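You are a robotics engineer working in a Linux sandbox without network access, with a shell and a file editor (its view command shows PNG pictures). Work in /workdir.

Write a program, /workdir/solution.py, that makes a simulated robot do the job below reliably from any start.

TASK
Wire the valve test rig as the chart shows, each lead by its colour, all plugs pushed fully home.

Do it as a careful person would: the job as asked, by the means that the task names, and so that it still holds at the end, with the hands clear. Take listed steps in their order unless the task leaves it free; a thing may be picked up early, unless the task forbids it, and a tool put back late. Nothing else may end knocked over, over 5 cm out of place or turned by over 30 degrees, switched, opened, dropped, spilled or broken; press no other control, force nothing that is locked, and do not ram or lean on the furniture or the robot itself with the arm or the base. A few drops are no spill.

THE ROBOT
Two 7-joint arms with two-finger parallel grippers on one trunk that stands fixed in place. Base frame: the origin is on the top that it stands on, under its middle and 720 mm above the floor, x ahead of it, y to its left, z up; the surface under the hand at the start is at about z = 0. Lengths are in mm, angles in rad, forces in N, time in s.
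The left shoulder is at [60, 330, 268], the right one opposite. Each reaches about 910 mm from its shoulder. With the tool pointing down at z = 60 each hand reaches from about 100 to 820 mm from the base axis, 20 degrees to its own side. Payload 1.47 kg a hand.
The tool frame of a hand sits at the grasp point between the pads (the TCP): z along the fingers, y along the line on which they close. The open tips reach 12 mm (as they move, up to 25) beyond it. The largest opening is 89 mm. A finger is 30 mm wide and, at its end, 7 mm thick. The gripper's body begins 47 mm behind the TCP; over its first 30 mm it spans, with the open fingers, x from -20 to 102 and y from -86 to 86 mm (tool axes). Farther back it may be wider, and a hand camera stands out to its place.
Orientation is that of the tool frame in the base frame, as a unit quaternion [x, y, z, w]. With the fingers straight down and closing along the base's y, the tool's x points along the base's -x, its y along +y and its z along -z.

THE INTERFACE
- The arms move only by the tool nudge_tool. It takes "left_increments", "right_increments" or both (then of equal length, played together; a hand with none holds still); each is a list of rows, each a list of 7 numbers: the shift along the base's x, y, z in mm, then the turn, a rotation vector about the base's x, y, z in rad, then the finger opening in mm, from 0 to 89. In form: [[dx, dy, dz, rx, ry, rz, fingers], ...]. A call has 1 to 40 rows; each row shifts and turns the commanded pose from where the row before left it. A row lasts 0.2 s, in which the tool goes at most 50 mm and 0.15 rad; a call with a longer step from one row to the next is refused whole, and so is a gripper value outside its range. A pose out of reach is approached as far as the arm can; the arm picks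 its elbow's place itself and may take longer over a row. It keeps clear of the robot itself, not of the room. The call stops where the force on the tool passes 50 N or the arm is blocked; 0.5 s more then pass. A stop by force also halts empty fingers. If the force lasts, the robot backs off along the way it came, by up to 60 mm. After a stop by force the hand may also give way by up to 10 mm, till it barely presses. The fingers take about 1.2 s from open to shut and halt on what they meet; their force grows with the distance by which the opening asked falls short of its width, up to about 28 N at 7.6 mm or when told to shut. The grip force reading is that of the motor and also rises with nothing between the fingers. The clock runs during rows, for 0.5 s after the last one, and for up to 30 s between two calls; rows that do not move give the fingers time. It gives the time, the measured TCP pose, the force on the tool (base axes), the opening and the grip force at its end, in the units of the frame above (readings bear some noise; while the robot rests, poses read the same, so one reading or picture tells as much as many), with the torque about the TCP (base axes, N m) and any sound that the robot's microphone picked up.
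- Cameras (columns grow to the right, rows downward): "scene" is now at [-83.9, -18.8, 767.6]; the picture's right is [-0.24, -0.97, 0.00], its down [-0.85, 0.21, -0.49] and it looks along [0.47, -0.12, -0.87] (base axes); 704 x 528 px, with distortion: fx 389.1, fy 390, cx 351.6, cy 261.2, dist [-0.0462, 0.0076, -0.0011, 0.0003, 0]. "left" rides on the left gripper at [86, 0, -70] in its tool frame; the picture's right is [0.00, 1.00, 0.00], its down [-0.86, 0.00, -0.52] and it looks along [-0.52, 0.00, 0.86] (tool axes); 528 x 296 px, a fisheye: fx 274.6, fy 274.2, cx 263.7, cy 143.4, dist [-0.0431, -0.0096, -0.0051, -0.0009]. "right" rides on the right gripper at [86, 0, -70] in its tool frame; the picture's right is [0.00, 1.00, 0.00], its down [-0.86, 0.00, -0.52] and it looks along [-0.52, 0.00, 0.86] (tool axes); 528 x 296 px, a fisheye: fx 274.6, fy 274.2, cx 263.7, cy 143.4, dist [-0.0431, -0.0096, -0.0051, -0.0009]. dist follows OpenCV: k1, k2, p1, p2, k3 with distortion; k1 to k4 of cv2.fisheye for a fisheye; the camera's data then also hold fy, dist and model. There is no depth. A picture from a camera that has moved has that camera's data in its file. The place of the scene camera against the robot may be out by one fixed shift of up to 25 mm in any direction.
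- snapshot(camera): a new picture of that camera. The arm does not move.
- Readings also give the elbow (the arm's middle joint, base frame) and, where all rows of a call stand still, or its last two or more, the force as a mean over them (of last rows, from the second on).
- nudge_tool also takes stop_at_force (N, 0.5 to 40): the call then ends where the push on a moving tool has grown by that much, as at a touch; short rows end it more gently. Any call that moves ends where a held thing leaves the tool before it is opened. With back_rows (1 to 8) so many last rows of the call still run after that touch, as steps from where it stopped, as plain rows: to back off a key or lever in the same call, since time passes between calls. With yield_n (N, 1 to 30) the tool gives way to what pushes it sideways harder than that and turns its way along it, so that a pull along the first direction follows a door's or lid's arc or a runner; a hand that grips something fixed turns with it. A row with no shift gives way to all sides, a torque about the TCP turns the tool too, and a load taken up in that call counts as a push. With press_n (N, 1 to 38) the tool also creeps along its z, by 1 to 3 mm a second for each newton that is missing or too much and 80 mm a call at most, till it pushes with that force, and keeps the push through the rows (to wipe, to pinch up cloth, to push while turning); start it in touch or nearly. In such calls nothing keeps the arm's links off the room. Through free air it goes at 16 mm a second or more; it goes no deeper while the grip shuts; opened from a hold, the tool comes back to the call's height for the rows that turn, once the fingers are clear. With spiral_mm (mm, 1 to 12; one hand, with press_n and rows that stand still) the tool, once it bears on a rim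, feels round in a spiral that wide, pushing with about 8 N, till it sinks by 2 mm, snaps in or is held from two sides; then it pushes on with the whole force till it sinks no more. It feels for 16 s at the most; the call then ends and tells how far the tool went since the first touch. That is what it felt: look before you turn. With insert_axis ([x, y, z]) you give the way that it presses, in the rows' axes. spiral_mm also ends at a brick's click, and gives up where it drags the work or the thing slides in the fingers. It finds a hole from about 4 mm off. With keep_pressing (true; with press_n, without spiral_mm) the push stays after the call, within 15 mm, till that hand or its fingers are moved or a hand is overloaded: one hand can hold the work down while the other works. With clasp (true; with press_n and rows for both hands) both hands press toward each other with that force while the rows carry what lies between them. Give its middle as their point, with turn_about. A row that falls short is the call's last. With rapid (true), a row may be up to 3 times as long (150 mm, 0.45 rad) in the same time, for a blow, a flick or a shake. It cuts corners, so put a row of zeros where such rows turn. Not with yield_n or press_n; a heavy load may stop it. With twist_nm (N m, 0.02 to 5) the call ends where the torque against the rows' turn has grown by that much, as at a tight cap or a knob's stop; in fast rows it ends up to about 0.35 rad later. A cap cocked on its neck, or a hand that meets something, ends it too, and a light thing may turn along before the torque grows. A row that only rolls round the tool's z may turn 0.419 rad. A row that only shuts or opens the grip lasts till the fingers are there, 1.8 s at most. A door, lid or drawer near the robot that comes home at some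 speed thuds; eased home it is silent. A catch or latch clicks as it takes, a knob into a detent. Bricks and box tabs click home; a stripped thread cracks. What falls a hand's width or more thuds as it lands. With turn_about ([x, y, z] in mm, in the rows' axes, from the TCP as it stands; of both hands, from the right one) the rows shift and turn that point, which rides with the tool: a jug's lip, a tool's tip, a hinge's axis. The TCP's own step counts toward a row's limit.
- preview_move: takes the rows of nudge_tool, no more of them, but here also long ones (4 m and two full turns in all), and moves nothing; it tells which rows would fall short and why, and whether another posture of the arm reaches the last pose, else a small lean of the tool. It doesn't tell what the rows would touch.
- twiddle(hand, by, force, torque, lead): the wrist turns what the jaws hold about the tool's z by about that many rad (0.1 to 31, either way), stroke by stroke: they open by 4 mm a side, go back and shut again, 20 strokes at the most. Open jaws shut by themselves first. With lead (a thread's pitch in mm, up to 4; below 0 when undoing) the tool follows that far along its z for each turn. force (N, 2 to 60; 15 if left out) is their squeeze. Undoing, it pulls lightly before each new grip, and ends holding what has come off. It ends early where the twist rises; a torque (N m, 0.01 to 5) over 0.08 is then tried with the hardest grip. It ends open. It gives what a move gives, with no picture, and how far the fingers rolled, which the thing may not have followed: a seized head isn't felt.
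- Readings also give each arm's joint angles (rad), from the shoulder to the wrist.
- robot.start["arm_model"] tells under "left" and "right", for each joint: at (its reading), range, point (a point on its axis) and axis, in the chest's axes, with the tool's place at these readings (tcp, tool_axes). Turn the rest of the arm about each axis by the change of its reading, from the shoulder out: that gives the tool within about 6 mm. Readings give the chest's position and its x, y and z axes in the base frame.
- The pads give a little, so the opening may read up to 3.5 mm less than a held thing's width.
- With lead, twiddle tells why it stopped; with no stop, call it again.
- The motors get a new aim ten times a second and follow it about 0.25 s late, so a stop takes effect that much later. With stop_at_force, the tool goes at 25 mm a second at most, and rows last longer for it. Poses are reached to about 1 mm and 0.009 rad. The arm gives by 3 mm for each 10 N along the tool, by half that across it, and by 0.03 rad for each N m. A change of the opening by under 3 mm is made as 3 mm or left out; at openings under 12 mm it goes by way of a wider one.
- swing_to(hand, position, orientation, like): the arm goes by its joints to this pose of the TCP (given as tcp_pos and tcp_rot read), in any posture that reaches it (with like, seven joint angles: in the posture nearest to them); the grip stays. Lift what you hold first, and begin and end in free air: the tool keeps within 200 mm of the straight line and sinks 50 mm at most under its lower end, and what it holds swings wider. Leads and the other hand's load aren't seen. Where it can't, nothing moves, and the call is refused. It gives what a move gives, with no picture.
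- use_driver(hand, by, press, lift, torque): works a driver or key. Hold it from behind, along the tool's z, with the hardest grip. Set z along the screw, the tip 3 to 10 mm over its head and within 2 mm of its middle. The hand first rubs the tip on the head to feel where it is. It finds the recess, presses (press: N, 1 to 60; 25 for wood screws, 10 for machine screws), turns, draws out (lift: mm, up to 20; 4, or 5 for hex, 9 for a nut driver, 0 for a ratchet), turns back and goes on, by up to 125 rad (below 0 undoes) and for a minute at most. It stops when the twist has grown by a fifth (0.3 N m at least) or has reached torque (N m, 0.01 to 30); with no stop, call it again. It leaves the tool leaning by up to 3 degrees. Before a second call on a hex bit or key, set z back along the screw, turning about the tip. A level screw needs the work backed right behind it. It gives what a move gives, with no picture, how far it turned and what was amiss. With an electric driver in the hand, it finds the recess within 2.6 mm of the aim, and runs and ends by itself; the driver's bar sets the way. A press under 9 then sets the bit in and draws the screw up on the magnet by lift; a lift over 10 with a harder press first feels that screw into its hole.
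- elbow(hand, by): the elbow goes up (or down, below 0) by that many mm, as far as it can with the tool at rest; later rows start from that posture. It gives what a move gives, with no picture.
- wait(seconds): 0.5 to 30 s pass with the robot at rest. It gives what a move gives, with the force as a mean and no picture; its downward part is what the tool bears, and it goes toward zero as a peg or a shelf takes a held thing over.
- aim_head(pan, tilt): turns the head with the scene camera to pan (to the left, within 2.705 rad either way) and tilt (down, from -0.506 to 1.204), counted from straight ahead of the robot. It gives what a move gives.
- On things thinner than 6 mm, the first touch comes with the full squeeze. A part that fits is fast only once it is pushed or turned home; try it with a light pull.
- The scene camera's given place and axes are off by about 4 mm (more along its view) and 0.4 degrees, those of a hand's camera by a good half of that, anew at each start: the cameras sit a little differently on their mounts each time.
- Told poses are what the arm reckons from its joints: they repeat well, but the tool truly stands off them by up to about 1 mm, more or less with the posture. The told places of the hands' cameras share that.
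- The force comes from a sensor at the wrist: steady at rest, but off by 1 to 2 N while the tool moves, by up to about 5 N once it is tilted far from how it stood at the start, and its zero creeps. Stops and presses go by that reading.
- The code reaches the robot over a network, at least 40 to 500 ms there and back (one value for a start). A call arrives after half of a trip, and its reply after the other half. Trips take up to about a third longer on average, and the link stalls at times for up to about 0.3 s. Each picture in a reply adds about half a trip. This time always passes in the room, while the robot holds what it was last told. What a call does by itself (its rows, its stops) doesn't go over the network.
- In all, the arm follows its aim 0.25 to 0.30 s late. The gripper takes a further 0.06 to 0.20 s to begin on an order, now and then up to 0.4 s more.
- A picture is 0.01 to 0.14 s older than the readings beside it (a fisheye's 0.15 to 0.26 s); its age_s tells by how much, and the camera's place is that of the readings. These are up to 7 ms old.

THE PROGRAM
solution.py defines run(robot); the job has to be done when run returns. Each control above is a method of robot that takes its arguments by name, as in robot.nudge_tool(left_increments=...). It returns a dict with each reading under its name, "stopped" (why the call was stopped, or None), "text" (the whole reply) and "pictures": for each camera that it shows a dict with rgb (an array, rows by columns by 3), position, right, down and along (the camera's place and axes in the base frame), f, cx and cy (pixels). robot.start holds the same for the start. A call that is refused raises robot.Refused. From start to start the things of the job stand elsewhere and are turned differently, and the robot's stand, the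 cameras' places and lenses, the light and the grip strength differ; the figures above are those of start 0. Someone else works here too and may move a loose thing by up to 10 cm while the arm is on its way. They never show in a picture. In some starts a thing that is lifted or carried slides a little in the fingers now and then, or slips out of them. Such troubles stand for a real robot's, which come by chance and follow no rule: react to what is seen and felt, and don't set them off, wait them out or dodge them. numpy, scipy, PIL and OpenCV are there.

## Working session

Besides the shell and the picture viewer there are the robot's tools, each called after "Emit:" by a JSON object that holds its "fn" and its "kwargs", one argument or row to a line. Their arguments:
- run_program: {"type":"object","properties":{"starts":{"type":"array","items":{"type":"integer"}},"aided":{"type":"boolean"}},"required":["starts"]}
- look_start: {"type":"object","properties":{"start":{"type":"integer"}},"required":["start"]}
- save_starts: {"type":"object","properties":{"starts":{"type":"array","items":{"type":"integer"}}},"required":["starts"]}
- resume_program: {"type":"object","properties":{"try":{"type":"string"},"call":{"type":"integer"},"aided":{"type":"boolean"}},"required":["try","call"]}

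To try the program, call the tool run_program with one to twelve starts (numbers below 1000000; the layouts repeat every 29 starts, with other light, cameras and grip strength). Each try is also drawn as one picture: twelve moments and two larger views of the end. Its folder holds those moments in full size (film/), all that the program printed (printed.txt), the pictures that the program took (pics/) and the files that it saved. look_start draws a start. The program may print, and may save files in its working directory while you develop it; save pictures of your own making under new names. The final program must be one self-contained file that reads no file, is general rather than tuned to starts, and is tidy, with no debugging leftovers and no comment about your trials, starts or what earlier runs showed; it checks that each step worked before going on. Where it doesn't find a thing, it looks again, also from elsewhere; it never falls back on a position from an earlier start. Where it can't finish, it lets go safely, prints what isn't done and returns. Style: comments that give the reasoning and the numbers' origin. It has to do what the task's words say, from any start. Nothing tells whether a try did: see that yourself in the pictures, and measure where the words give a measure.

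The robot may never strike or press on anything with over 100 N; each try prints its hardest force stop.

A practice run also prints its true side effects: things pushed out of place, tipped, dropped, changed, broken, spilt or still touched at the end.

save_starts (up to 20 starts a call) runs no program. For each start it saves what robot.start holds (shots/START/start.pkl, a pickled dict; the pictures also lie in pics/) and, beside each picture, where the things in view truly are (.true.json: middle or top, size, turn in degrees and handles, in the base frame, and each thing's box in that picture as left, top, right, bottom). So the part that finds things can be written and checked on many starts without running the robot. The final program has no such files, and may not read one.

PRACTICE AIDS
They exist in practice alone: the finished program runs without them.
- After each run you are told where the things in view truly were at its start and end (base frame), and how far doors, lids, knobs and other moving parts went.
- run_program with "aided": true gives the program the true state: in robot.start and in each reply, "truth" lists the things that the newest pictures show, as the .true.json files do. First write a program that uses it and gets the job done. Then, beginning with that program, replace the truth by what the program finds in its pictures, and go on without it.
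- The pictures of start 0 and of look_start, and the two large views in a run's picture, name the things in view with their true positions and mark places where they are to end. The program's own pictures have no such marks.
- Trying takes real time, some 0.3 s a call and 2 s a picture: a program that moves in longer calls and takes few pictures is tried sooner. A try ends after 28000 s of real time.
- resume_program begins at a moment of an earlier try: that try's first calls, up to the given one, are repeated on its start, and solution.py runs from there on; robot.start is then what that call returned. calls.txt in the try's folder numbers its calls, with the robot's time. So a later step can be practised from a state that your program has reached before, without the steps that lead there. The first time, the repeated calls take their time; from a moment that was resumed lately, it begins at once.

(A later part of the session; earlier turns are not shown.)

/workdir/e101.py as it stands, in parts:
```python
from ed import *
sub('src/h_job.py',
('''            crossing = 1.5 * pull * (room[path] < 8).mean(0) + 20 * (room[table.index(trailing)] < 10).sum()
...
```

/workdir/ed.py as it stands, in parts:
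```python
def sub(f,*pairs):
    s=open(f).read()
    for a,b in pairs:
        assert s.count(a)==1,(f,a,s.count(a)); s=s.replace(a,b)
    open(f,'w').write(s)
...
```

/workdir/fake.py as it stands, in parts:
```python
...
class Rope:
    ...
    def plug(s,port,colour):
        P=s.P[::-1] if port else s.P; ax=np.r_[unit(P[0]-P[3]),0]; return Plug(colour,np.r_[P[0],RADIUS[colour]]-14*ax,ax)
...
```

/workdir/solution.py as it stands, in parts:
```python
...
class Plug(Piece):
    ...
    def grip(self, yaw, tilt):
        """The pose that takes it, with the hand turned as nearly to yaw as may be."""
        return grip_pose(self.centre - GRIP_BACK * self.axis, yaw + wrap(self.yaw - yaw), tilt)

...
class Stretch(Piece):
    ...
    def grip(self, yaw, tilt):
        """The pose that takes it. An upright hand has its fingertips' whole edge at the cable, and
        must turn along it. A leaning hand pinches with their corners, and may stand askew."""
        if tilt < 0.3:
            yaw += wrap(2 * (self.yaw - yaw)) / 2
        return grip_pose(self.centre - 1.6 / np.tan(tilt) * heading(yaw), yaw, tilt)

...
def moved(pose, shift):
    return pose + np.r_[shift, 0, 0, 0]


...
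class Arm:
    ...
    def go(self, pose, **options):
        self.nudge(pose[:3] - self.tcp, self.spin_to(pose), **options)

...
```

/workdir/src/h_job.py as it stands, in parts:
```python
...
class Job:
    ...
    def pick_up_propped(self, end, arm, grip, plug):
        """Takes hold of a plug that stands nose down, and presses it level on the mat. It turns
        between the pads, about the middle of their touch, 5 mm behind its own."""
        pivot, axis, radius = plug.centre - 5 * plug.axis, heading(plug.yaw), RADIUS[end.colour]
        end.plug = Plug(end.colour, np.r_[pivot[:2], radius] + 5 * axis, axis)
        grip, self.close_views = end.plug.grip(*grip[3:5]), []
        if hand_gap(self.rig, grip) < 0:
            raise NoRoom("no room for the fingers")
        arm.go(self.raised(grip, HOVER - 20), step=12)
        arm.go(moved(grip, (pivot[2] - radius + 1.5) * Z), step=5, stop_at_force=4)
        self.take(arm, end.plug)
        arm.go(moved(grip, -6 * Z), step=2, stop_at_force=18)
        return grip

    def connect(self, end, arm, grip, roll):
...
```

```bash
cd /workdir && python - <<'E'
from ed import sub, between
sub('src/h_job.py',
('''        arm.go(moved(grip, -6 * Z), step=2, stop_at_force=18)
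''','''        arm.go(moved(grip, -6 * Z), step=2, stop_at_force=18)
        end.plug.centre[:2] += (arm.tcp - grip[:3])[:2]     # the hand gives way after such a stop
'''))
E
./mk.sh; awk 'length>104' solution.py | head; cat fake.py | head -30
```

```text
1893 solution.py
        s._r, s.start, s.Refused, s.n, s.meta, s.last, s.job, s.states = robot, robot.start, robot.Refused, 0, [], robot.start, None, {}
                if isinstance(f.f_locals.get('self'), Job): who.append(f.f_code.co_name); s.job = f.f_locals['self']
                s.n -= 1; log(s.n, who, name, 'REFUSED', str(e)[:150], ','.join('%.2f' % v for v in kw.get('like', ()))); raise
                s.meta.append(dict(n=s.n, who=who, cam=c, pic={k: v for k, v in p.items() if k != 'rgb'}, truth=r.get('truth'),
            e = Rotation.from_matrix(Rotation.from_quat(r[h + '_tcp_rot']).as_matrix() * (-1, 1, -1)).as_euler('ZXY', degrees=True)
            if s.job and s.job.rig: gap = 'gap %.0f q4 %.2f q7 %.2f' % (arm_gap(s.job.rig, h, q, vec(*r[o + '_joint angles']))[0], q[3], q[6]) + ' Q ' + ','.join('%.2f' % v for v in q)
            log(s.n, f"t{r['time']:.0f}", who, h[0], name[:5] + opts, cmd, '->', np.array(r[h + '_tcp_pos']), e, 'F', np.array(r[h + '_force']),
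                'M', np.round(100 * np.array(r[h + '_moment'])).astype(int), 'op', r[h + '_opening'], 'g', r[h + '_grasp_force'], gap, 'HEARD ' + str(r['heard']) if r.get('heard') else '', (r.get('stopped') or '')[:90])
    return dict(rig=(*job.rig.origin[:2], job.rig.yaw), scene=job.scene_mount, left=job.arms[0].mount, right=job.arms[1].mount,
                aim=[a.aim_error.copy() for a in job.arms], home=[a.home.copy() for a in job.arms], ends=[{k: (list(v) if k == 'tried' else v if k != 'plug' or v is None else (v.colour, v.centre, v.axis, v.fit)) for k, v in vars(e).items() if k != 'mate'} for e in job.ends])
# kinematic stand-in with elastic ropes, for checking the planning logic
import os; os.environ['OMP_NUM_THREADS']=os.environ['OPENBLAS_NUM_THREADS']='1'
exec(open('dev.py').read())
LAY=pickle.load(open('layouts.pkl','rb'))
TRUE=pickle.load(open('leads29.pkl','rb'))
STIFF=float(os.environ.get('STIFF',500))
class Rope:
    """nodes 10 mm apart from plug front to plug front; 4 rigid links at each end"""
    def __init__(s,P):
        s.P=P[:,:2].copy(); d=np.diff(s.P,axis=0); s.L=np.linalg.norm(d,axis=1); s.k0=np.diff(np.unwrap(np.arctan2(d[:,1],d[:,0]))); s.n=len(P)
        s.kb=np.full(s.n-2,STIFF); s.kb[:4]=s.kb[-4:]=1e6; s.mu=np.ones(s.n); s.mu[:3]=s.mu[-3:]=5; s.fix={}
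    def solve(s,fix,air=0):
        """fix: link -> (first node place, angle)"""
        fix={**s.fix,**fix}; P0=s.P.copy(); d=np.diff(P0,axis=0); x=np.r_[P0[0],np.unwrap(np.arctan2(d[:,1],d[:,0]))]; n=s.n; T=np.tril(np.ones((n,n-1)),-1); D=np.diff(np.eye(n+1)[2:],axis=0)
        mu=s.mu.copy()
        for k in fix: mu[abs(np.arange(n)-k)*10<(60 if k in s.fix else air)]*=0.05
        for it in range(14):
            a=x[2:]; P=x[:2]+T@(s.L[:,None]*np.c_[np.cos(a),np.sin(a)])
            Jx=np.c_[np.ones(n),np.zeros(n),T*(-s.L*np.sin(a))]; Jy=np.c_[np.zeros(n),np.ones(n),T*(s.L*np.cos(a))]
            r=P-P0; w=mu/np.maximum(np.linalg.norm(r,axis=1),0.3 if it else 5)
            H=D.T@(s.kb[:,None]*10*D)+Jx.T@(w[:,None]*Jx)+Jy.T@(w[:,None]*Jy); g=D.T@(s.kb*10*(np.diff(a)-s.k0))+Jx.T@(w*r[:,0])+Jy.T@(w*r[:,1])
            for k,(p,ang) in fix.items():
                H+=100*(np.outer(Jx[k],Jx[k])+np.outer(Jy[k],Jy[k])); g+=100*(Jx[k]*(P[k,0]-p[0])+Jy[k]*(P[k,1]-p[1])); H[k+2,k+2]+=1e6; g[k+2]+=1e6*wrap(a[k]-ang)
            st=np.linalg.solve(H+1e-3*np.eye(n+1),g); x=x-st*min(1,0.3/max(abs(st[2:]).max(),1e-9))
        a=x[2:]; s.P=x[:2]+T@(s.L[:,None]*np.c_[np.cos(a),np.sin(a)])
    def plug(s,port,colour):
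        P=s.P[::-1] if port else s.P; ax=np.r_[unit(P[0]-P[3]),0]; return Plug(colour,np.r_[P[0],RADIUS[colour]]-14*ax,ax)
    def dense(s): return np.c_[np.linspace(s.P[:-1],s.P[1:],5).reshape(-1,2),np.full(5*(s.n-1),3)]
class Fake:
    class Refused(Exception): pass
```

Emit:
{"fn": "run_program", "kwargs": {
  "starts": [207,208,209,210,212,213,214,215,216,219,222,225]
}}

```text
start 207: the program ran to its end; ended at 1300 s after 862 calls; force stops 0; side effects: none; picture: runs/050_start207/film.png
truly, at the start (base frame, mm): black lead middle [305.0, -277.0, 3.0]; black plug middle [309.0, -88.0, 8.0], turned 7.0 degrees; black plug middle [299.0, -465.0, 8.0], turned 43.0 degrees; black lead middle [160.0, 193.0, 3.0]; black plug middle [108.0, 12.0, 8.0], turned 148.0 degrees; black plug middle [210.0, 375.0, 8.0], turned 156.0 degrees; red lead middle [355.0, 278.0, 3.0]; red plug middle [338.0, 101.0, 7.0], turned 169.0 degrees; red plug middle [369.0, 456.0, 7.0], turned 160.0 degrees; red lead middle [223.0, -210.0, 3.0]; red plug middle [267.0, -37.0, 7.0], turned 43.0 degrees; red plug middle [178.0, -382.0, 7.0], turned 26.0 degrees; teal lead middle [246.0, 218.0, 3.0]; teal plug middle [222.0, 38.0, 7.0], turned 11.0 degrees; teal plug middle [269.0, 396.0, 7.0], turned 167.0 degrees; yellow lead middle [313.0, -134.0, 3.0]
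truly, at the end (base frame, mm): black lead middle [324.0, -155.0, 29.0]; black plug middle [419.0, -56.0, 40.0], turned 88.0 degrees; black plug middle [419.0, -216.0, 40.0], turned -92.0 degrees; black lead middle [326.0, 141.0, 28.0]; black plug middle [419.0, 35.0, 40.0], turned 93.0 degrees; black plug middle [419.0, 239.0, 40.0], turned -90.0 degrees; red lead middle [314.0, 175.0, 22.0]; red plug middle [408.0, 124.0, 40.0], turned -169.0 degrees; red plug middle [409.0, 195.0, 40.0], turned -88.0 degrees; red lead middle [318.0, -99.0, 32.0]; red plug middle [409.0, -11.0, 40.0], turned -65.0 degrees; red plug middle [409.0, -171.0, 40.0], turned -97.0 degrees; teal lead middle [339.0, 204.0, 26.0]; teal plug middle [411.0, 80.0, 40.0], turned -97.0 degrees; teal plug middle [411.0, 327.0, 40.0], turned -88.0 degrees; yellow lead middle [340.0, -187.0, 25.0]
DRIVE A: no room for the fingers
DRIVE A: the left arm was held up
All twelve plugs are home.

start 208: the program ran to its end; ended at 1110 s after 870 calls; force stops 0; side effects: none; picture: runs/050_start208/film.png
truly, at the start (base frame, mm): black lead middle [228.0, -205.0, 3.0]; black plug middle [167.0, -27.0, 8.0], turned 28.0 degrees; black plug middle [279.0, -387.0, 8.0], turned 167.0 degrees; black lead middle [254.0, 256.0, 4.0]; black plug middle [254.0, 68.0, 8.0], turned -16.0 degrees; black plug middle [252.0, 444.0, 8.0], turned -180.0 degrees; red lead middle [341.0, 167.0, 3.0]; red plug middle [334.0, -11.0, 7.0], turned 172.0 degrees; red plug middle [347.0, 345.0, 7.0], turned 163.0 degrees; red lead middle [303.0, -350.0, 4.0]; red plug middle [252.0, -180.0, 7.0], turned 18.0 degrees; red plug middle [344.0, -524.0, 7.0], turned -180.0 degrees; teal lead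 middle [267.0, 114.0, 4.0]; teal plug middle [264.0, -67.0, 7.0], turned 179.0 degrees; teal plug middle [273.0, 294.0, 7.0], turned -18.0 degrees; yellow lead middle [319.0, -306.0, 3.0]
truly, at the end (base frame, mm): black lead middle [320.0, -195.0, 24.0]; black plug middle [419.0, -105.0, 40.0], turned 85.0 degrees; black plug middle [419.0, -265.0, 40.0], turned -91.0 degrees; black lead middle [335.0, 103.0, 33.0]; black plug middle [419.0, -15.0, 40.0], turned 90.0 degrees; black plug middle [419.0, 190.0, 40.0], turned -90.0 degrees; red lead middle [316.0, 126.0, 22.0]; red plug middle [409.0, 75.0, 40.0], turned -94.0 degrees; red plug middle [408.0, 145.0, 39.0], turned -89.0 degrees; red lead middle [319.0, -149.0, 26.0]; red plug middle [409.0, -60.0, 40.0], turned -81.0 degrees; red plug middle [409.0, -220.0, 40.0], turned -90.0 degrees; teal lead middle [339.0, 148.0, 32.0]; teal plug middle [411.0, 30.0, 40.0], turned -95.0 degrees; teal plug middle [411.0, 277.0, 40.0], turned 90.0 degrees; yellow lead middle [327.0, -258.0, 24.0]
VALVE B DRIVE: no room for the fingers
All twelve plugs are home.

start 209: the program ran to its end; ended at 1433 s after 1025 calls; force stops 0; side effects: none; picture: runs/050_start209/film.png
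truly, at the start (base frame, mm): black lead middle [288.0, -317.0, 3.0]; black plug middle [293.0, -128.0, 8.0], turned 8.0 degrees; black plug middle [281.0, -505.0, 8.0], turned 40.0 degrees; black lead middle [182.0, 108.0, 3.0]; black plug middle [165.0, -79.0, 8.0], turned 159.0 degrees; black plug middle [198.0, 296.0, 8.0], turned 166.0 degrees; red lead middle [368.0, 184.0, 3.0]; red plug middle [359.0, 7.0, 7.0], turned 172.0 degrees; red plug middle [374.0, 363.0, 7.0], turned 162.0 degrees; red lead middle [138.0, -171.0, 3.0]; red plug middle [92.0, 1.0, 7.0], turned 70.0 degrees; red plug middle [183.0, -344.0, 7.0], turned 55.0 degrees; teal lead middle [290.0, 203.0, 3.0]; teal plug middle [303.0, 22.0, 7.0], turned 22.0 degrees; teal plug middle [275.0, 382.0, 7.0], turned 179.0 degrees; yellow lead middle [393.0, -308.0, 3.0]
truly, at the end (base frame, mm): black lead middle [325.0, -200.0, 20.0]; black plug middle [419.0, -105.0, 40.0], turned 3.0 degrees; black plug middle [419.0, -265.0, 40.0], turned -91.0 degrees; black lead middle [326.0, 91.0, 28.0]; black plug middle [419.0, -15.0, 40.0], turned -179.0 degrees; black plug middle [419.0, 190.0, 40.0], turned -88.0 degrees; red lead middle [321.0, 115.0, 22.0]; red plug middle [409.0, 74.0, 40.0], turned -93.0 degrees; red plug middle [409.0, 145.0, 40.0], turned 85.0 degrees; red lead middle [334.0, -164.0, 25.0]; red plug middle [409.0, -220.0, 40.0], turned -86.0 degrees; red plug middle [409.0, -60.0, 40.0], turned -116.0 degrees; teal lead middle [339.0, 154.0, 27.0]; teal plug middle [411.0, 30.0, 40.0], turned -111.0 degrees; teal plug middle [411.0, 277.0, 40.0], turned -86.0 degrees; yellow lead middle [331.0, -263.0, 22.0]
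All twelve plugs are home.

start 210: the program ran to its end; ended at 1454 s after 1027 calls; force stops 0; side effects: none; picture: runs/050_start210/film.png
truly, at the start (base frame, mm): black lead middle [247.0, -372.0, 3.0]; black plug middle [225.0, -184.0, 8.0], turned 16.0 degrees; black plug middle [268.0, -559.0, 8.0], turned 49.0 degrees; black lead middle [117.0, 74.0, 3.0]; black plug middle [99.0, -113.0, 8.0], turned 159.0 degrees; black plug middle [133.0, 262.0, 8.0], turned 166.0 degrees; red lead middle [327.0, 49.0, 3.0]; red plug middle [319.0, -129.0, 7.0], turned 172.0 degrees; red plug middle [333.0, 227.0, 7.0], turned 163.0 degrees; red lead middle [196.0, -249.0, 3.0]; red plug middle [213.0, -72.0, 7.0], turned 48.0 degrees; red plug middle [178.0, -427.0, 7.0], turned 35.0 degrees; teal lead middle [196.0, 24.0, 3.0]; teal plug middle [141.0, -148.0, 7.0], turned 0.0 degrees; teal plug middle [250.0, 197.0, 7.0], turned 157.0 degrees; yellow lead middle [286.0, -267.0, 3.0]
truly, at the end (base frame, mm): black lead middle [267.0, -283.0, 29.0]; black plug middle [369.0, -205.0, 40.0], turned -90.0 degrees; black plug middle [369.0, -366.0, 40.0], turned -90.0 degrees; black lead middle [276.0, -9.0, 30.0]; black plug middle [369.0, -115.0, 40.0], turned -92.0 degrees; black plug middle [369.0, 89.0, 40.0], turned -89.0 degrees; red lead middle [264.0, 25.0, 22.0]; red plug middle [359.0, -26.0, 40.0], turned -92.0 degrees; red plug middle [359.0, 45.0, 40.0], turned -90.0 degrees; red lead middle [269.0, -250.0, 32.0]; red plug middle [359.0, -161.0, 40.0], turned 82.0 degrees; red plug middle [359.0, -321.0, 40.0], turned -92.0 degrees; teal lead middle [290.0, 53.0, 27.0]; teal plug middle [361.0, -70.0, 40.0], turned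 -93.0 degrees; teal plug middle [361.0, 177.0, 40.0], turned -89.0 degrees; yellow lead middle [292.0, -347.0, 33.0]
DRIVE B: no room for the fingers
All twelve plugs are home.

start 212: the program ran to its end; ended at 1597 s after 1166 calls; force stops 0; side effects: none; picture: runs/050_start212/film.png
truly, at the start (base frame, mm): black lead middle [252.0, -153.0, 3.0]; black plug middle [230.0, 34.0, 8.0], turned 16.0 degrees; black plug middle [272.0, -341.0, 8.0], turned 49.0 degrees; black lead middle [180.0, 377.0, 3.0]; black plug middle [174.0, 189.0, 8.0], turned 163.0 degrees; black plug middle [183.0, 566.0, 8.0], turned 170.0 degrees; red lead middle [352.0, 404.0, 3.0]; red plug middle [332.0, 228.0, 7.0], turned 168.0 degrees; red plug middle [370.0, 582.0, 7.0], turned 159.0 degrees; red lead middle [162.0, -80.0, 3.0]; red plug middle [144.0, 97.0, 7.0], turned 61.0 degrees; red plug middle [178.0, -258.0, 7.0], turned 46.0 degrees; teal lead middle [257.0, 334.0, 3.0]; teal plug middle [248.0, 153.0, 7.0], turned 15.0 degrees; teal plug middle [264.0, 514.0, 7.0], turned 172.0 degrees; yellow lead middle [345.0, -128.0, 3.0]
truly, at the end (base frame, mm): black lead middle [271.0, -45.0, 20.0]; black plug middle [369.0, 44.0, 40.0], turned 85.0 degrees; black plug middle [369.0, -116.0, 40.0], turned -92.0 degrees; black lead middle [277.0, 241.0, 26.0]; black plug middle [369.0, 135.0, 40.0], turned -92.0 degrees; black plug middle [369.0, 339.0, 40.0], turned -89.0 degrees; red lead middle [263.0, 255.0, 30.0]; red plug middle [359.0, 224.0, 40.0], turned 90.0 degrees; red plug middle [359.0, 295.0, 40.0], turned 90.0 degrees; red lead middle [269.0, 1.0, 28.0]; red plug middle [359.0, 89.0, 40.0], turned 69.0 degrees; red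 plug middle [359.0, -70.0, 40.0], turned -92.0 degrees; teal lead middle [289.0, 304.0, 28.0]; teal plug middle [361.0, 180.0, 40.0], turned -95.0 degrees; teal plug middle [361.0, 427.0, 40.0], turned -90.0 degrees; yellow lead middle [277.0, -108.0, 29.0]
HEAT A: the left arm was held up
HEAT A: the left arm was held up
All twelve plugs are home.

start 213: the program ran to its end; ended at 1121 s after 915 calls; force stops 0; side effects: none; picture: runs/050_start213/film.png
truly, at the start (base frame, mm): black lead middle [271.0, -510.0, 3.0]; black plug middle [233.0, -326.0, 8.0], turned 21.0 degrees; black plug middle [308.0, -695.0, 8.0], turned 54.0 degrees; black lead middle [151.0, 98.0, 3.0]; black plug middle [145.0, -90.0, 8.0], turned 163.0 degrees; black plug middle [154.0, 287.0, 8.0], turned 170.0 degrees; red lead middle [287.0, 99.0, 3.0]; red plug middle [286.0, -79.0, 7.0], turned 174.0 degrees; red plug middle [286.0, 278.0, 7.0], turned 165.0 degrees; red lead middle [177.0, -381.0, 4.0]; red plug middle [222.0, -208.0, 7.0], turned 165.0 degrees; red plug middle [136.0, -554.0, 7.0], turned -14.0 degrees; teal lead middle [205.0, 64.0, 3.0]; teal plug middle [215.0, -117.0, 7.0], turned 21.0 degrees; teal plug middle [193.0, 244.0, 7.0], turned 178.0 degrees; yellow lead middle [173.0, -378.0, 3.0]
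truly, at the end (base frame, mm): black lead middle [230.0, -343.0, 22.0]; black plug middle [319.0, -255.0, 40.0], turned 87.0 degrees; black plug middle [319.0, -415.0, 40.0], turned -92.0 degrees; black lead middle [227.0, -59.0, 26.0]; black plug middle [319.0, -165.0, 40.0], turned -103.0 degrees; black plug middle [319.0, 40.0, 40.0], turned -89.0 degrees; red lead middle [212.0, -26.0, 35.0]; red plug middle [309.0, -76.0, 40.0], turned -94.0 degrees; red plug middle [309.0, -5.0, 40.0], turned -90.0 degrees; red lead middle [230.0, -312.0, 18.0]; red plug middle [309.0, -211.0, 40.0], turned 88.0 degrees; red plug middle [309.0, -370.0, 40.0], turned 75.0 degrees; teal lead middle [239.0, 4.0, 28.0]; teal plug middle [311.0, -120.0, 40.0], turned 143.0 degrees; teal plug middle [311.0, 127.0, 40.0], turned -90.0 degrees; yellow lead middle [230.0, -397.0, 21.0]
VALVE B HEAT: the fingers did not get down to the mat
All twelve plugs are home.

start 214: the program ran to its end; ended at 1230 s after 965 calls; force stops 0; side effects: none; picture: runs/050_start214/film.png
truly, at the start (base frame, mm): black lead middle [241.0, -225.0, 8.0]; black plug middle [288.0, -42.0, 8.0], turned 169.0 degrees; black plug middle [190.0, -405.0, 8.0], turned -16.0 degrees; black lead middle [345.0, 333.0, 3.0]; black plug middle [342.0, 144.0, 8.0], turned 164.0 degrees; black plug middle [346.0, 521.0, 8.0], turned 171.0 degrees; red lead middle [384.0, 261.0, 3.0]; red plug middle [390.0, 83.0, 7.0], turned 177.0 degrees; red plug middle [375.0, 439.0, 7.0], turned 167.0 degrees; red lead middle [274.0, -116.0, 3.0]; red plug middle [336.0, 51.0, 7.0], turned 113.0 degrees; red plug middle [210.0, -283.0, 7.0], turned -18.0 degrees; teal lead middle [277.0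, 262.0, 3.0]; teal plug middle [268.0, 82.0, 7.0], turned 15.0 degrees; teal plug middle [284.0, 442.0, 7.0], turned 172.0 degrees; yellow lead middle [397.0, -276.0, 3.0]
truly, at the end (base frame, mm): black lead middle [319.0, -142.0, 27.0]; black plug middle [419.0, -55.0, 40.0], turned 88.0 degrees; black plug middle [419.0, -215.0, 40.0], turned -91.0 degrees; black lead middle [331.0, 148.0, 29.0]; black plug middle [419.0, 35.0, 40.0], turned -95.0 degrees; black plug middle [419.0, 240.0, 40.0], turned -89.0 degrees; red lead middle [316.0, 176.0, 26.0]; red plug middle [409.0, 124.0, 40.0], turned -89.0 degrees; red plug middle [409.0, 195.0, 40.0], turned -90.0 degrees; red lead middle [318.0, -96.0, 30.0]; red plug middle [409.0, -10.0, 40.0], turned -84.0 degrees; red plug middle [409.0, -170.0, 40.0], turned -91.0 degrees; teal lead middle [339.0, 199.0, 26.0]; teal plug middle [411.0, 80.0, 40.0], turned -95.0 degrees; teal plug middle [411.0, 327.0, 40.0], turned -88.0 degrees; yellow lead middle [329.0, -212.0, 23.0]
DRIVE A: the fingers did not get down to the mat
VALVE B HEAT: no room for the fingers
All twelve plugs are home.

start 215: the program ran to its end; ended at 1146 s after 919 calls; force stops 0; side effects: none; picture: runs/050_start215/film.png
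truly, at the start (base frame, mm): black lead middle [313.0, -375.0, 3.0]; black plug middle [318.0, -187.0, 8.0], turned 8.0 degrees; black plug middle [306.0, -563.0, 8.0], turned 41.0 degrees; black lead middle [134.0, 34.0, 3.0]; black plug middle [143.0, -154.0, 8.0], turned 166.0 degrees; black plug middle [123.0, 222.0, 8.0], turned 175.0 degrees; red lead middle [401.0, 140.0, 3.0]; red plug middle [383.0, -37.0, 7.0], turned 169.0 degrees; red plug middle [416.0, 318.0, 7.0], turned 160.0 degrees; red lead middle [188.0, -257.0, 3.0]; red plug middle [222.0, -82.0, 7.0], turned 44.0 degrees; red plug middle [152.0, -431.0, 7.0], turned 29.0 degrees; teal lead middle [300.0, 136.0, 3.0]; teal plug middle [316.0, -44.0, 7.0], turned 23.0 degrees; teal plug middle [283.0, 315.0, 7.0], turned 180.0 degrees; yellow lead middle [269.0, -297.0, 3.0]
truly, at the end (base frame, mm): black lead middle [326.0, -303.0, 24.0]; black plug middle [419.0, -205.0, 40.0], turned 86.0 degrees; black plug middle [419.0, -365.0, 40.0], turned -92.0 degrees; black lead middle [326.0, -9.0, 29.0]; black plug middle [419.0, -115.0, 40.0], turned -98.0 degrees; black plug middle [419.0, 90.0, 40.0], turned -89.0 degrees; red lead middle [314.0, 25.0, 22.0]; red plug middle [409.0, -25.0, 40.0], turned -92.0 degrees; red plug middle [409.0, 45.0, 40.0], turned -89.0 degrees; red lead middle [322.0, -253.0, 28.0]; red plug middle [409.0, -161.0, 39.0], turned 75.0 degrees; red plug middle [409.0, -320.0, 39.0], turned 105.0 degrees; teal lead middle [339.0, 54.0, 26.0]; teal plug middle [411.0, -70.0, 40.0], turned -102.0 degrees; teal plug middle [411.0, 177.0, 40.0], turned -77.0 degrees; yellow lead middle [331.0, -345.0, 23.0]
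VALVE B HEAT: the fingers did not get down to the mat
All twelve plugs are home.

start 216: the program ran to its end; ended at 1238 s after 1032 calls; force stops 0; side effects: none; picture: runs/050_start216/film.png
truly, at the start (base frame, mm): black lead middle [301.0, -430.0, 3.0]; black plug middle [310.0, -242.0, 8.0], turned 1.0 degrees; black plug middle [291.0, -618.0, 8.0], turned 38.0 degrees; black lead middle [160.0, 38.0, 3.0]; black plug middle [194.0, -147.0, 8.0], turned 175.0 degrees; black plug middle [123.0, 223.0, 8.0], turned -178.0 degrees; red lead middle [383.0, 144.0, 4.0]; red plug middle [369.0, -33.0, 7.0], turned -18.0 degrees; red plug middle [396.0, 322.0, 7.0], turned 175.0 degrees; red lead middle [273.0, -350.0, 3.0]; red plug middle [272.0, -171.0, 7.0], turned 62.0 degrees; red plug middle [272.0, -528.0, 7.0], turned 40.0 degrees; teal lead middle [362.0, 58.0, 3.0]; teal plug middle [388.0, -120.0, 7.0], turned 35.0 degrees; teal plug middle [335.0, 237.0, 7.0], turned -177.0 degrees; yellow lead middle [331.0, -292.0, 3.0]
truly, at the end (base frame, mm): black lead middle [325.0, -303.0, 24.0]; black plug middle [419.0, -205.0, 40.0], turned -71.0 degrees; black plug middle [419.0, -365.0, 40.0], turned 91.0 degrees; black lead middle [326.0, -8.0, 27.0]; black plug middle [419.0, -115.0, 40.0], turned -95.0 degrees; black plug middle [419.0, 90.0, 40.0], turned -88.0 degrees; red lead middle [314.0, 25.0, 24.0]; red plug middle [409.0, -25.0, 40.0], turned -92.0 degrees; red plug middle [409.0, 45.0, 40.0], turned -88.0 degrees; red lead middle [320.0, -248.0, 24.0]; red plug middle [409.0, -160.0, 40.0], turned 79.0 degrees; red plug middle [409.0, -320.0, 40.0], turned -95.0 degrees; teal lead middle [340.0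, 55.0, 26.0]; teal plug middle [411.0, -70.0, 40.0], turned 128.0 degrees; teal plug middle [411.0, 177.0, 40.0], turned -90.0 degrees; yellow lead middle [338.0, -350.0, 29.0]
HEAT A: no room for the fingers
TRIGGER: the fingers did not get down to the mat
VALVE B DRIVE: the fingers did not get down to the mat
All twelve plugs are home.

start 219: the program ran to its end; ended at 1226 s after 980 calls; force stops 0; side effects: none; picture: runs/050_start219/film.png
truly, at the start (base frame, mm): black lead middle [252.0, -381.0, 3.0]; black plug middle [268.0, -193.0, 8.0], turned 5.0 degrees; black plug middle [234.0, -568.0, 8.0], turned 37.0 degrees; black lead middle [147.0, 1.0, 3.0]; black plug middle [121.0, -185.0, 8.0], turned 156.0 degrees; black plug middle [172.0, 188.0, 8.0], turned 164.0 degrees; red lead middle [342.0, 92.0, 3.0]; red plug middle [343.0, -86.0, 7.0], turned 175.0 degrees; red plug middle [337.0, 271.0, 7.0], turned 166.0 degrees; red lead middle [174.0, -351.0, 3.0]; red plug middle [210.0, -177.0, 7.0], turned 43.0 degrees; red plug middle [136.0, -525.0, 7.0], turned 29.0 degrees; teal lead middle [289.0, 167.0, 3.0]; teal plug middle [280.0, -13.0, 7.0], turned 15.0 degrees; teal plug middle [296.0, 347.0, 7.0], turned 172.0 degrees; yellow lead middle [324.0, -300.0, 3.0]
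truly, at the end (base frame, mm): black lead middle [270.0, -294.0, 23.0]; black plug middle [369.0, -205.0, 40.0], turned 81.0 degrees; black plug middle [369.0, -365.0, 40.0], turned -92.0 degrees; black lead middle [276.0, -9.0, 30.0]; black plug middle [369.0, -115.0, 40.0], turned -93.0 degrees; black plug middle [369.0, 90.0, 40.0], turned -88.0 degrees; red lead middle [266.0, 26.0, 23.0]; red plug middle [358.0, -26.0, 39.0], turned 106.0 degrees; red plug middle [359.0, 45.0, 40.0], turned 88.0 degrees; red lead middle [269.0, -249.0, 28.0]; red plug middle [359.0, -161.0, 40.0], turned 74.0 degrees; red plug middle [359.0, -320.0, 40.0], turned -93.0 degrees; teal lead middle [289.0, 54.0, 29.0]; teal plug middle [361.0, -70.0, 40.0], turned -130.0 degrees; teal plug middle [361.0, 177.0, 40.0], turned -91.0 degrees; yellow lead middle [280.0, -351.0, 22.0]
LIGHT: the fingers did not get down to the mat
VALVE B HEAT: the fingers did not get down to the mat
All twelve plugs are home.

start 222: the program ran to its end; ended at 1485 s after 1042 calls; force stops 0; side effects: none; picture: runs/050_start222/film.png
truly, at the start (base frame, mm): black lead middle [253.0, -441.0, 3.0]; black plug middle [268.0, -253.0, 8.0], turned 2.0 degrees; black plug middle [237.0, -629.0, 8.0], turned 13.0 degrees; black lead middle [119.0, -49.0, 3.0]; black plug middle [80.0, -233.0, 8.0], turned 153.0 degrees; black plug middle [155.0, 136.0, 8.0], turned 160.0 degrees; red lead middle [342.0, -50.0, 3.0]; red plug middle [342.0, -228.0, 7.0], turned 175.0 degrees; red plug middle [340.0, 128.0, 7.0], turned 165.0 degrees; red lead middle [189.0, -326.0, 3.0]; red plug middle [203.0, -149.0, 7.0], turned 51.0 degrees; red plug middle [174.0, -504.0, 7.0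], turned 36.0 degrees; teal lead middle [325.0, 124.0, 3.0]; teal plug middle [286.0, -53.0, 7.0], turned 6.0 degrees; teal plug middle [363.0, 300.0, 7.0], turned 162.0 degrees; yellow lead middle [291.0, -342.0, 3.0]
truly, at the end (base frame, mm): black lead middle [275.0, -353.0, 24.0]; black plug middle [369.0, -255.0, 40.0], turned 87.0 degrees; black plug middle [369.0, -415.0, 40.0], turned -90.0 degrees; black lead middle [276.0, -59.0, 28.0]; black plug middle [369.0, -165.0, 40.0], turned 105.0 degrees; black plug middle [369.0, 40.0, 40.0], turned -89.0 degrees; red lead middle [269.0, -18.0, 21.0]; red plug middle [359.0, -76.0, 40.0], turned -95.0 degrees; red plug middle [359.0, -5.0, 40.0], turned -86.0 degrees; red lead middle [269.0, -298.0, 28.0]; red plug middle [359.0, -210.0, 40.0], turned 88.0 degrees; red plug middle [359.0, -370.0, 40.0], turned 88.0 degrees; teal lead middle [288.0, 4.0, 30.0]; teal plug middle [361.0, -120.0, 40.0], turned 91.0 degrees; teal plug middle [361.0, 127.0, 40.0], turned 75.0 degrees; yellow lead middle [276.0, -400.0, 23.0]
LIGHT: the fingers did not get down to the mat
All twelve plugs are home.

start 225: the program ran to its end; ended at 1396 s after 1019 calls; force stops 0; side effects: none; picture: runs/050_start225/film.png
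truly, at the start (base frame, mm): black lead middle [172.0, -187.0, 3.0]; black plug middle [193.0, 2.0, 8.0], turned 0.0 degrees; black plug middle [166.0, -374.0, 8.0], turned 78.0 degrees; black lead middle [167.0, 127.0, 3.0]; black plug middle [150.0, -60.0, 8.0], turned 161.0 degrees; black plug middle [182.0, 316.0, 8.0], turned 167.0 degrees; red lead middle [383.0, 166.0, 3.0]; red plug middle [393.0, -12.0, 7.0], turned 166.0 degrees; red plug middle [370.0, 344.0, 7.0], turned 171.0 degrees; red lead middle [205.0, -270.0, 3.0]; red plug middle [194.0, -92.0, 7.0], turned 63.0 degrees; red plug middle [215.0, -448.0, 7.0], turned 43.0 degrees; teal lead middle [389.0, 283.0, 4.0]; teal plug middle [376.0, 105.0, 7.0], turned 90.0 degrees; teal plug middle [374.0, 463.0, 7.0], turned 179.0 degrees; yellow lead middle [340.0, -195.0, 3.0]
truly, at the end (base frame, mm): black lead middle [324.0, -183.0, 23.0]; black plug middle [419.0, -105.0, 40.0], turned -51.0 degrees; black plug middle [419.0, -265.0, 40.0], turned 90.0 degrees; black lead middle [326.0, 91.0, 28.0]; black plug middle [419.0, -15.0, 40.0], turned 95.0 degrees; black plug middle [419.0, 190.0, 40.0], turned -89.0 degrees; red lead middle [315.0, 126.0, 20.0]; red plug middle [409.0, 75.0, 40.0], turned -94.0 degrees; red plug middle [408.0, 145.0, 39.0], turned -61.0 degrees; red lead middle [322.0, -157.0, 25.0]; red plug middle [409.0, -61.0, 40.0], turned 91.0 degrees; red plug middle [409.0, -220.0, 40.0], turned -91.0 degrees; teal lead middle [338.0, 154.0, 28.0]; teal plug middle [411.0, 30.0, 40.0], turned 92.0 degrees; teal plug middle [411.0, 277.0, 40.0], turned -86.0 degrees; yellow lead middle [338.0, -241.0, 23.0]
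VALVE B HEAT: the fingers did not get down to the mat
VALVE B HEAT: the lead did not come up
VALVE B DRIVE: no room for the fingers
VALVE B DRIVE: the fingers did not get down to the mat
All twelve plugs are home.
```

```bash
cd /workdir; cp -r src src_v9; cat t72.py | head -30; python t72.py runs/050_* 2>&1 | tail -30; grep -H STANCE runs/050_*/log.txt | cut -c10-; grep -c "^DO" runs/050_*/log.txt; grep -H "INSPECT.*False" runs/050_*/log.txt; grep -H "^DO.*press" runs/050_*/log.txt | cut -c1-70
```

```text
from dev import *
ims=[]
for d in sys.argv[1:]:
    rig,M,view=load_run(d)
    ns=[n for n,m in M.items() if 'inspect' in m['who']][-4:]
    for n in ns: ims.append(label(bright(cv2.resize(view(n).picture['rgb'][10:230,80:450],None,fx=1.1,fy=1.1)),d[-3:]))
save('a.png',tile(ims,4))
start207/log.txt:STANCE 2 [ 281.  -344.1    8. ] -87 0.70 -> [ 280.7 -342.1    9.6] -86 pitch -7 0.78
start208/log.txt:STANCE 3 [ 269.6 -368.3    8. ] -81 0.67 -> [ 269.2 -365.6    8.8] -78 pitch -3 0.77
start209/log.txt:STANCE 3 [ 270.  -393.5    8. ] -89 0.72 -> [ 270.1 -392.6    9.1] -90 pitch -5 0.83
start212/log.txt:STANCE 2 [ 240.6 -224.5    8. ] -79 0.72 -> [ 240.  -222.3    8.8] -79 pitch 3 0.76
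start225/log.txt:STANCE 3 [ 183.5 -100.4    8. ] -143 0.70 -> [ 184.3 -100.2    8.7] -141 pitch 3 0.73
start225/log.txt:STANCE 3 [214.8   7.9   8. ] -157 0.72 -> [217.1   8.8  10. ] -157 pitch 9 0.78
runs/050_start207/log.txt:17
runs/050_start208/log.txt:16
runs/050_start209/log.txt:19
runs/050_start210/log.txt:18
runs/050_start212/log.txt:22
runs/050_start213/log.txt:16
runs/050_start214/log.txt:19
runs/050_start215/log.txt:17
runs/050_start216/log.txt:21
runs/050_start219/log.txt:19
runs/050_start222/log.txt:18
runs/050_start225/log.txt:20
runs/050_start208/log.txt:DO 573 press left VALVE A DRIVE socket [423.
runs/050_start209/log.txt:DO 648 press left VALVE A DRIVE socket [421.
runs/050_start215/log.txt:DO 720 press right VALVE B DRIVE socket [ 42
runs/050_start216/log.txt:DO 859 press right VALVE B DRIVE socket [ 42
runs/050_start225/log.txt:DO 590 press left VALVE A DRIVE socket [423.
```

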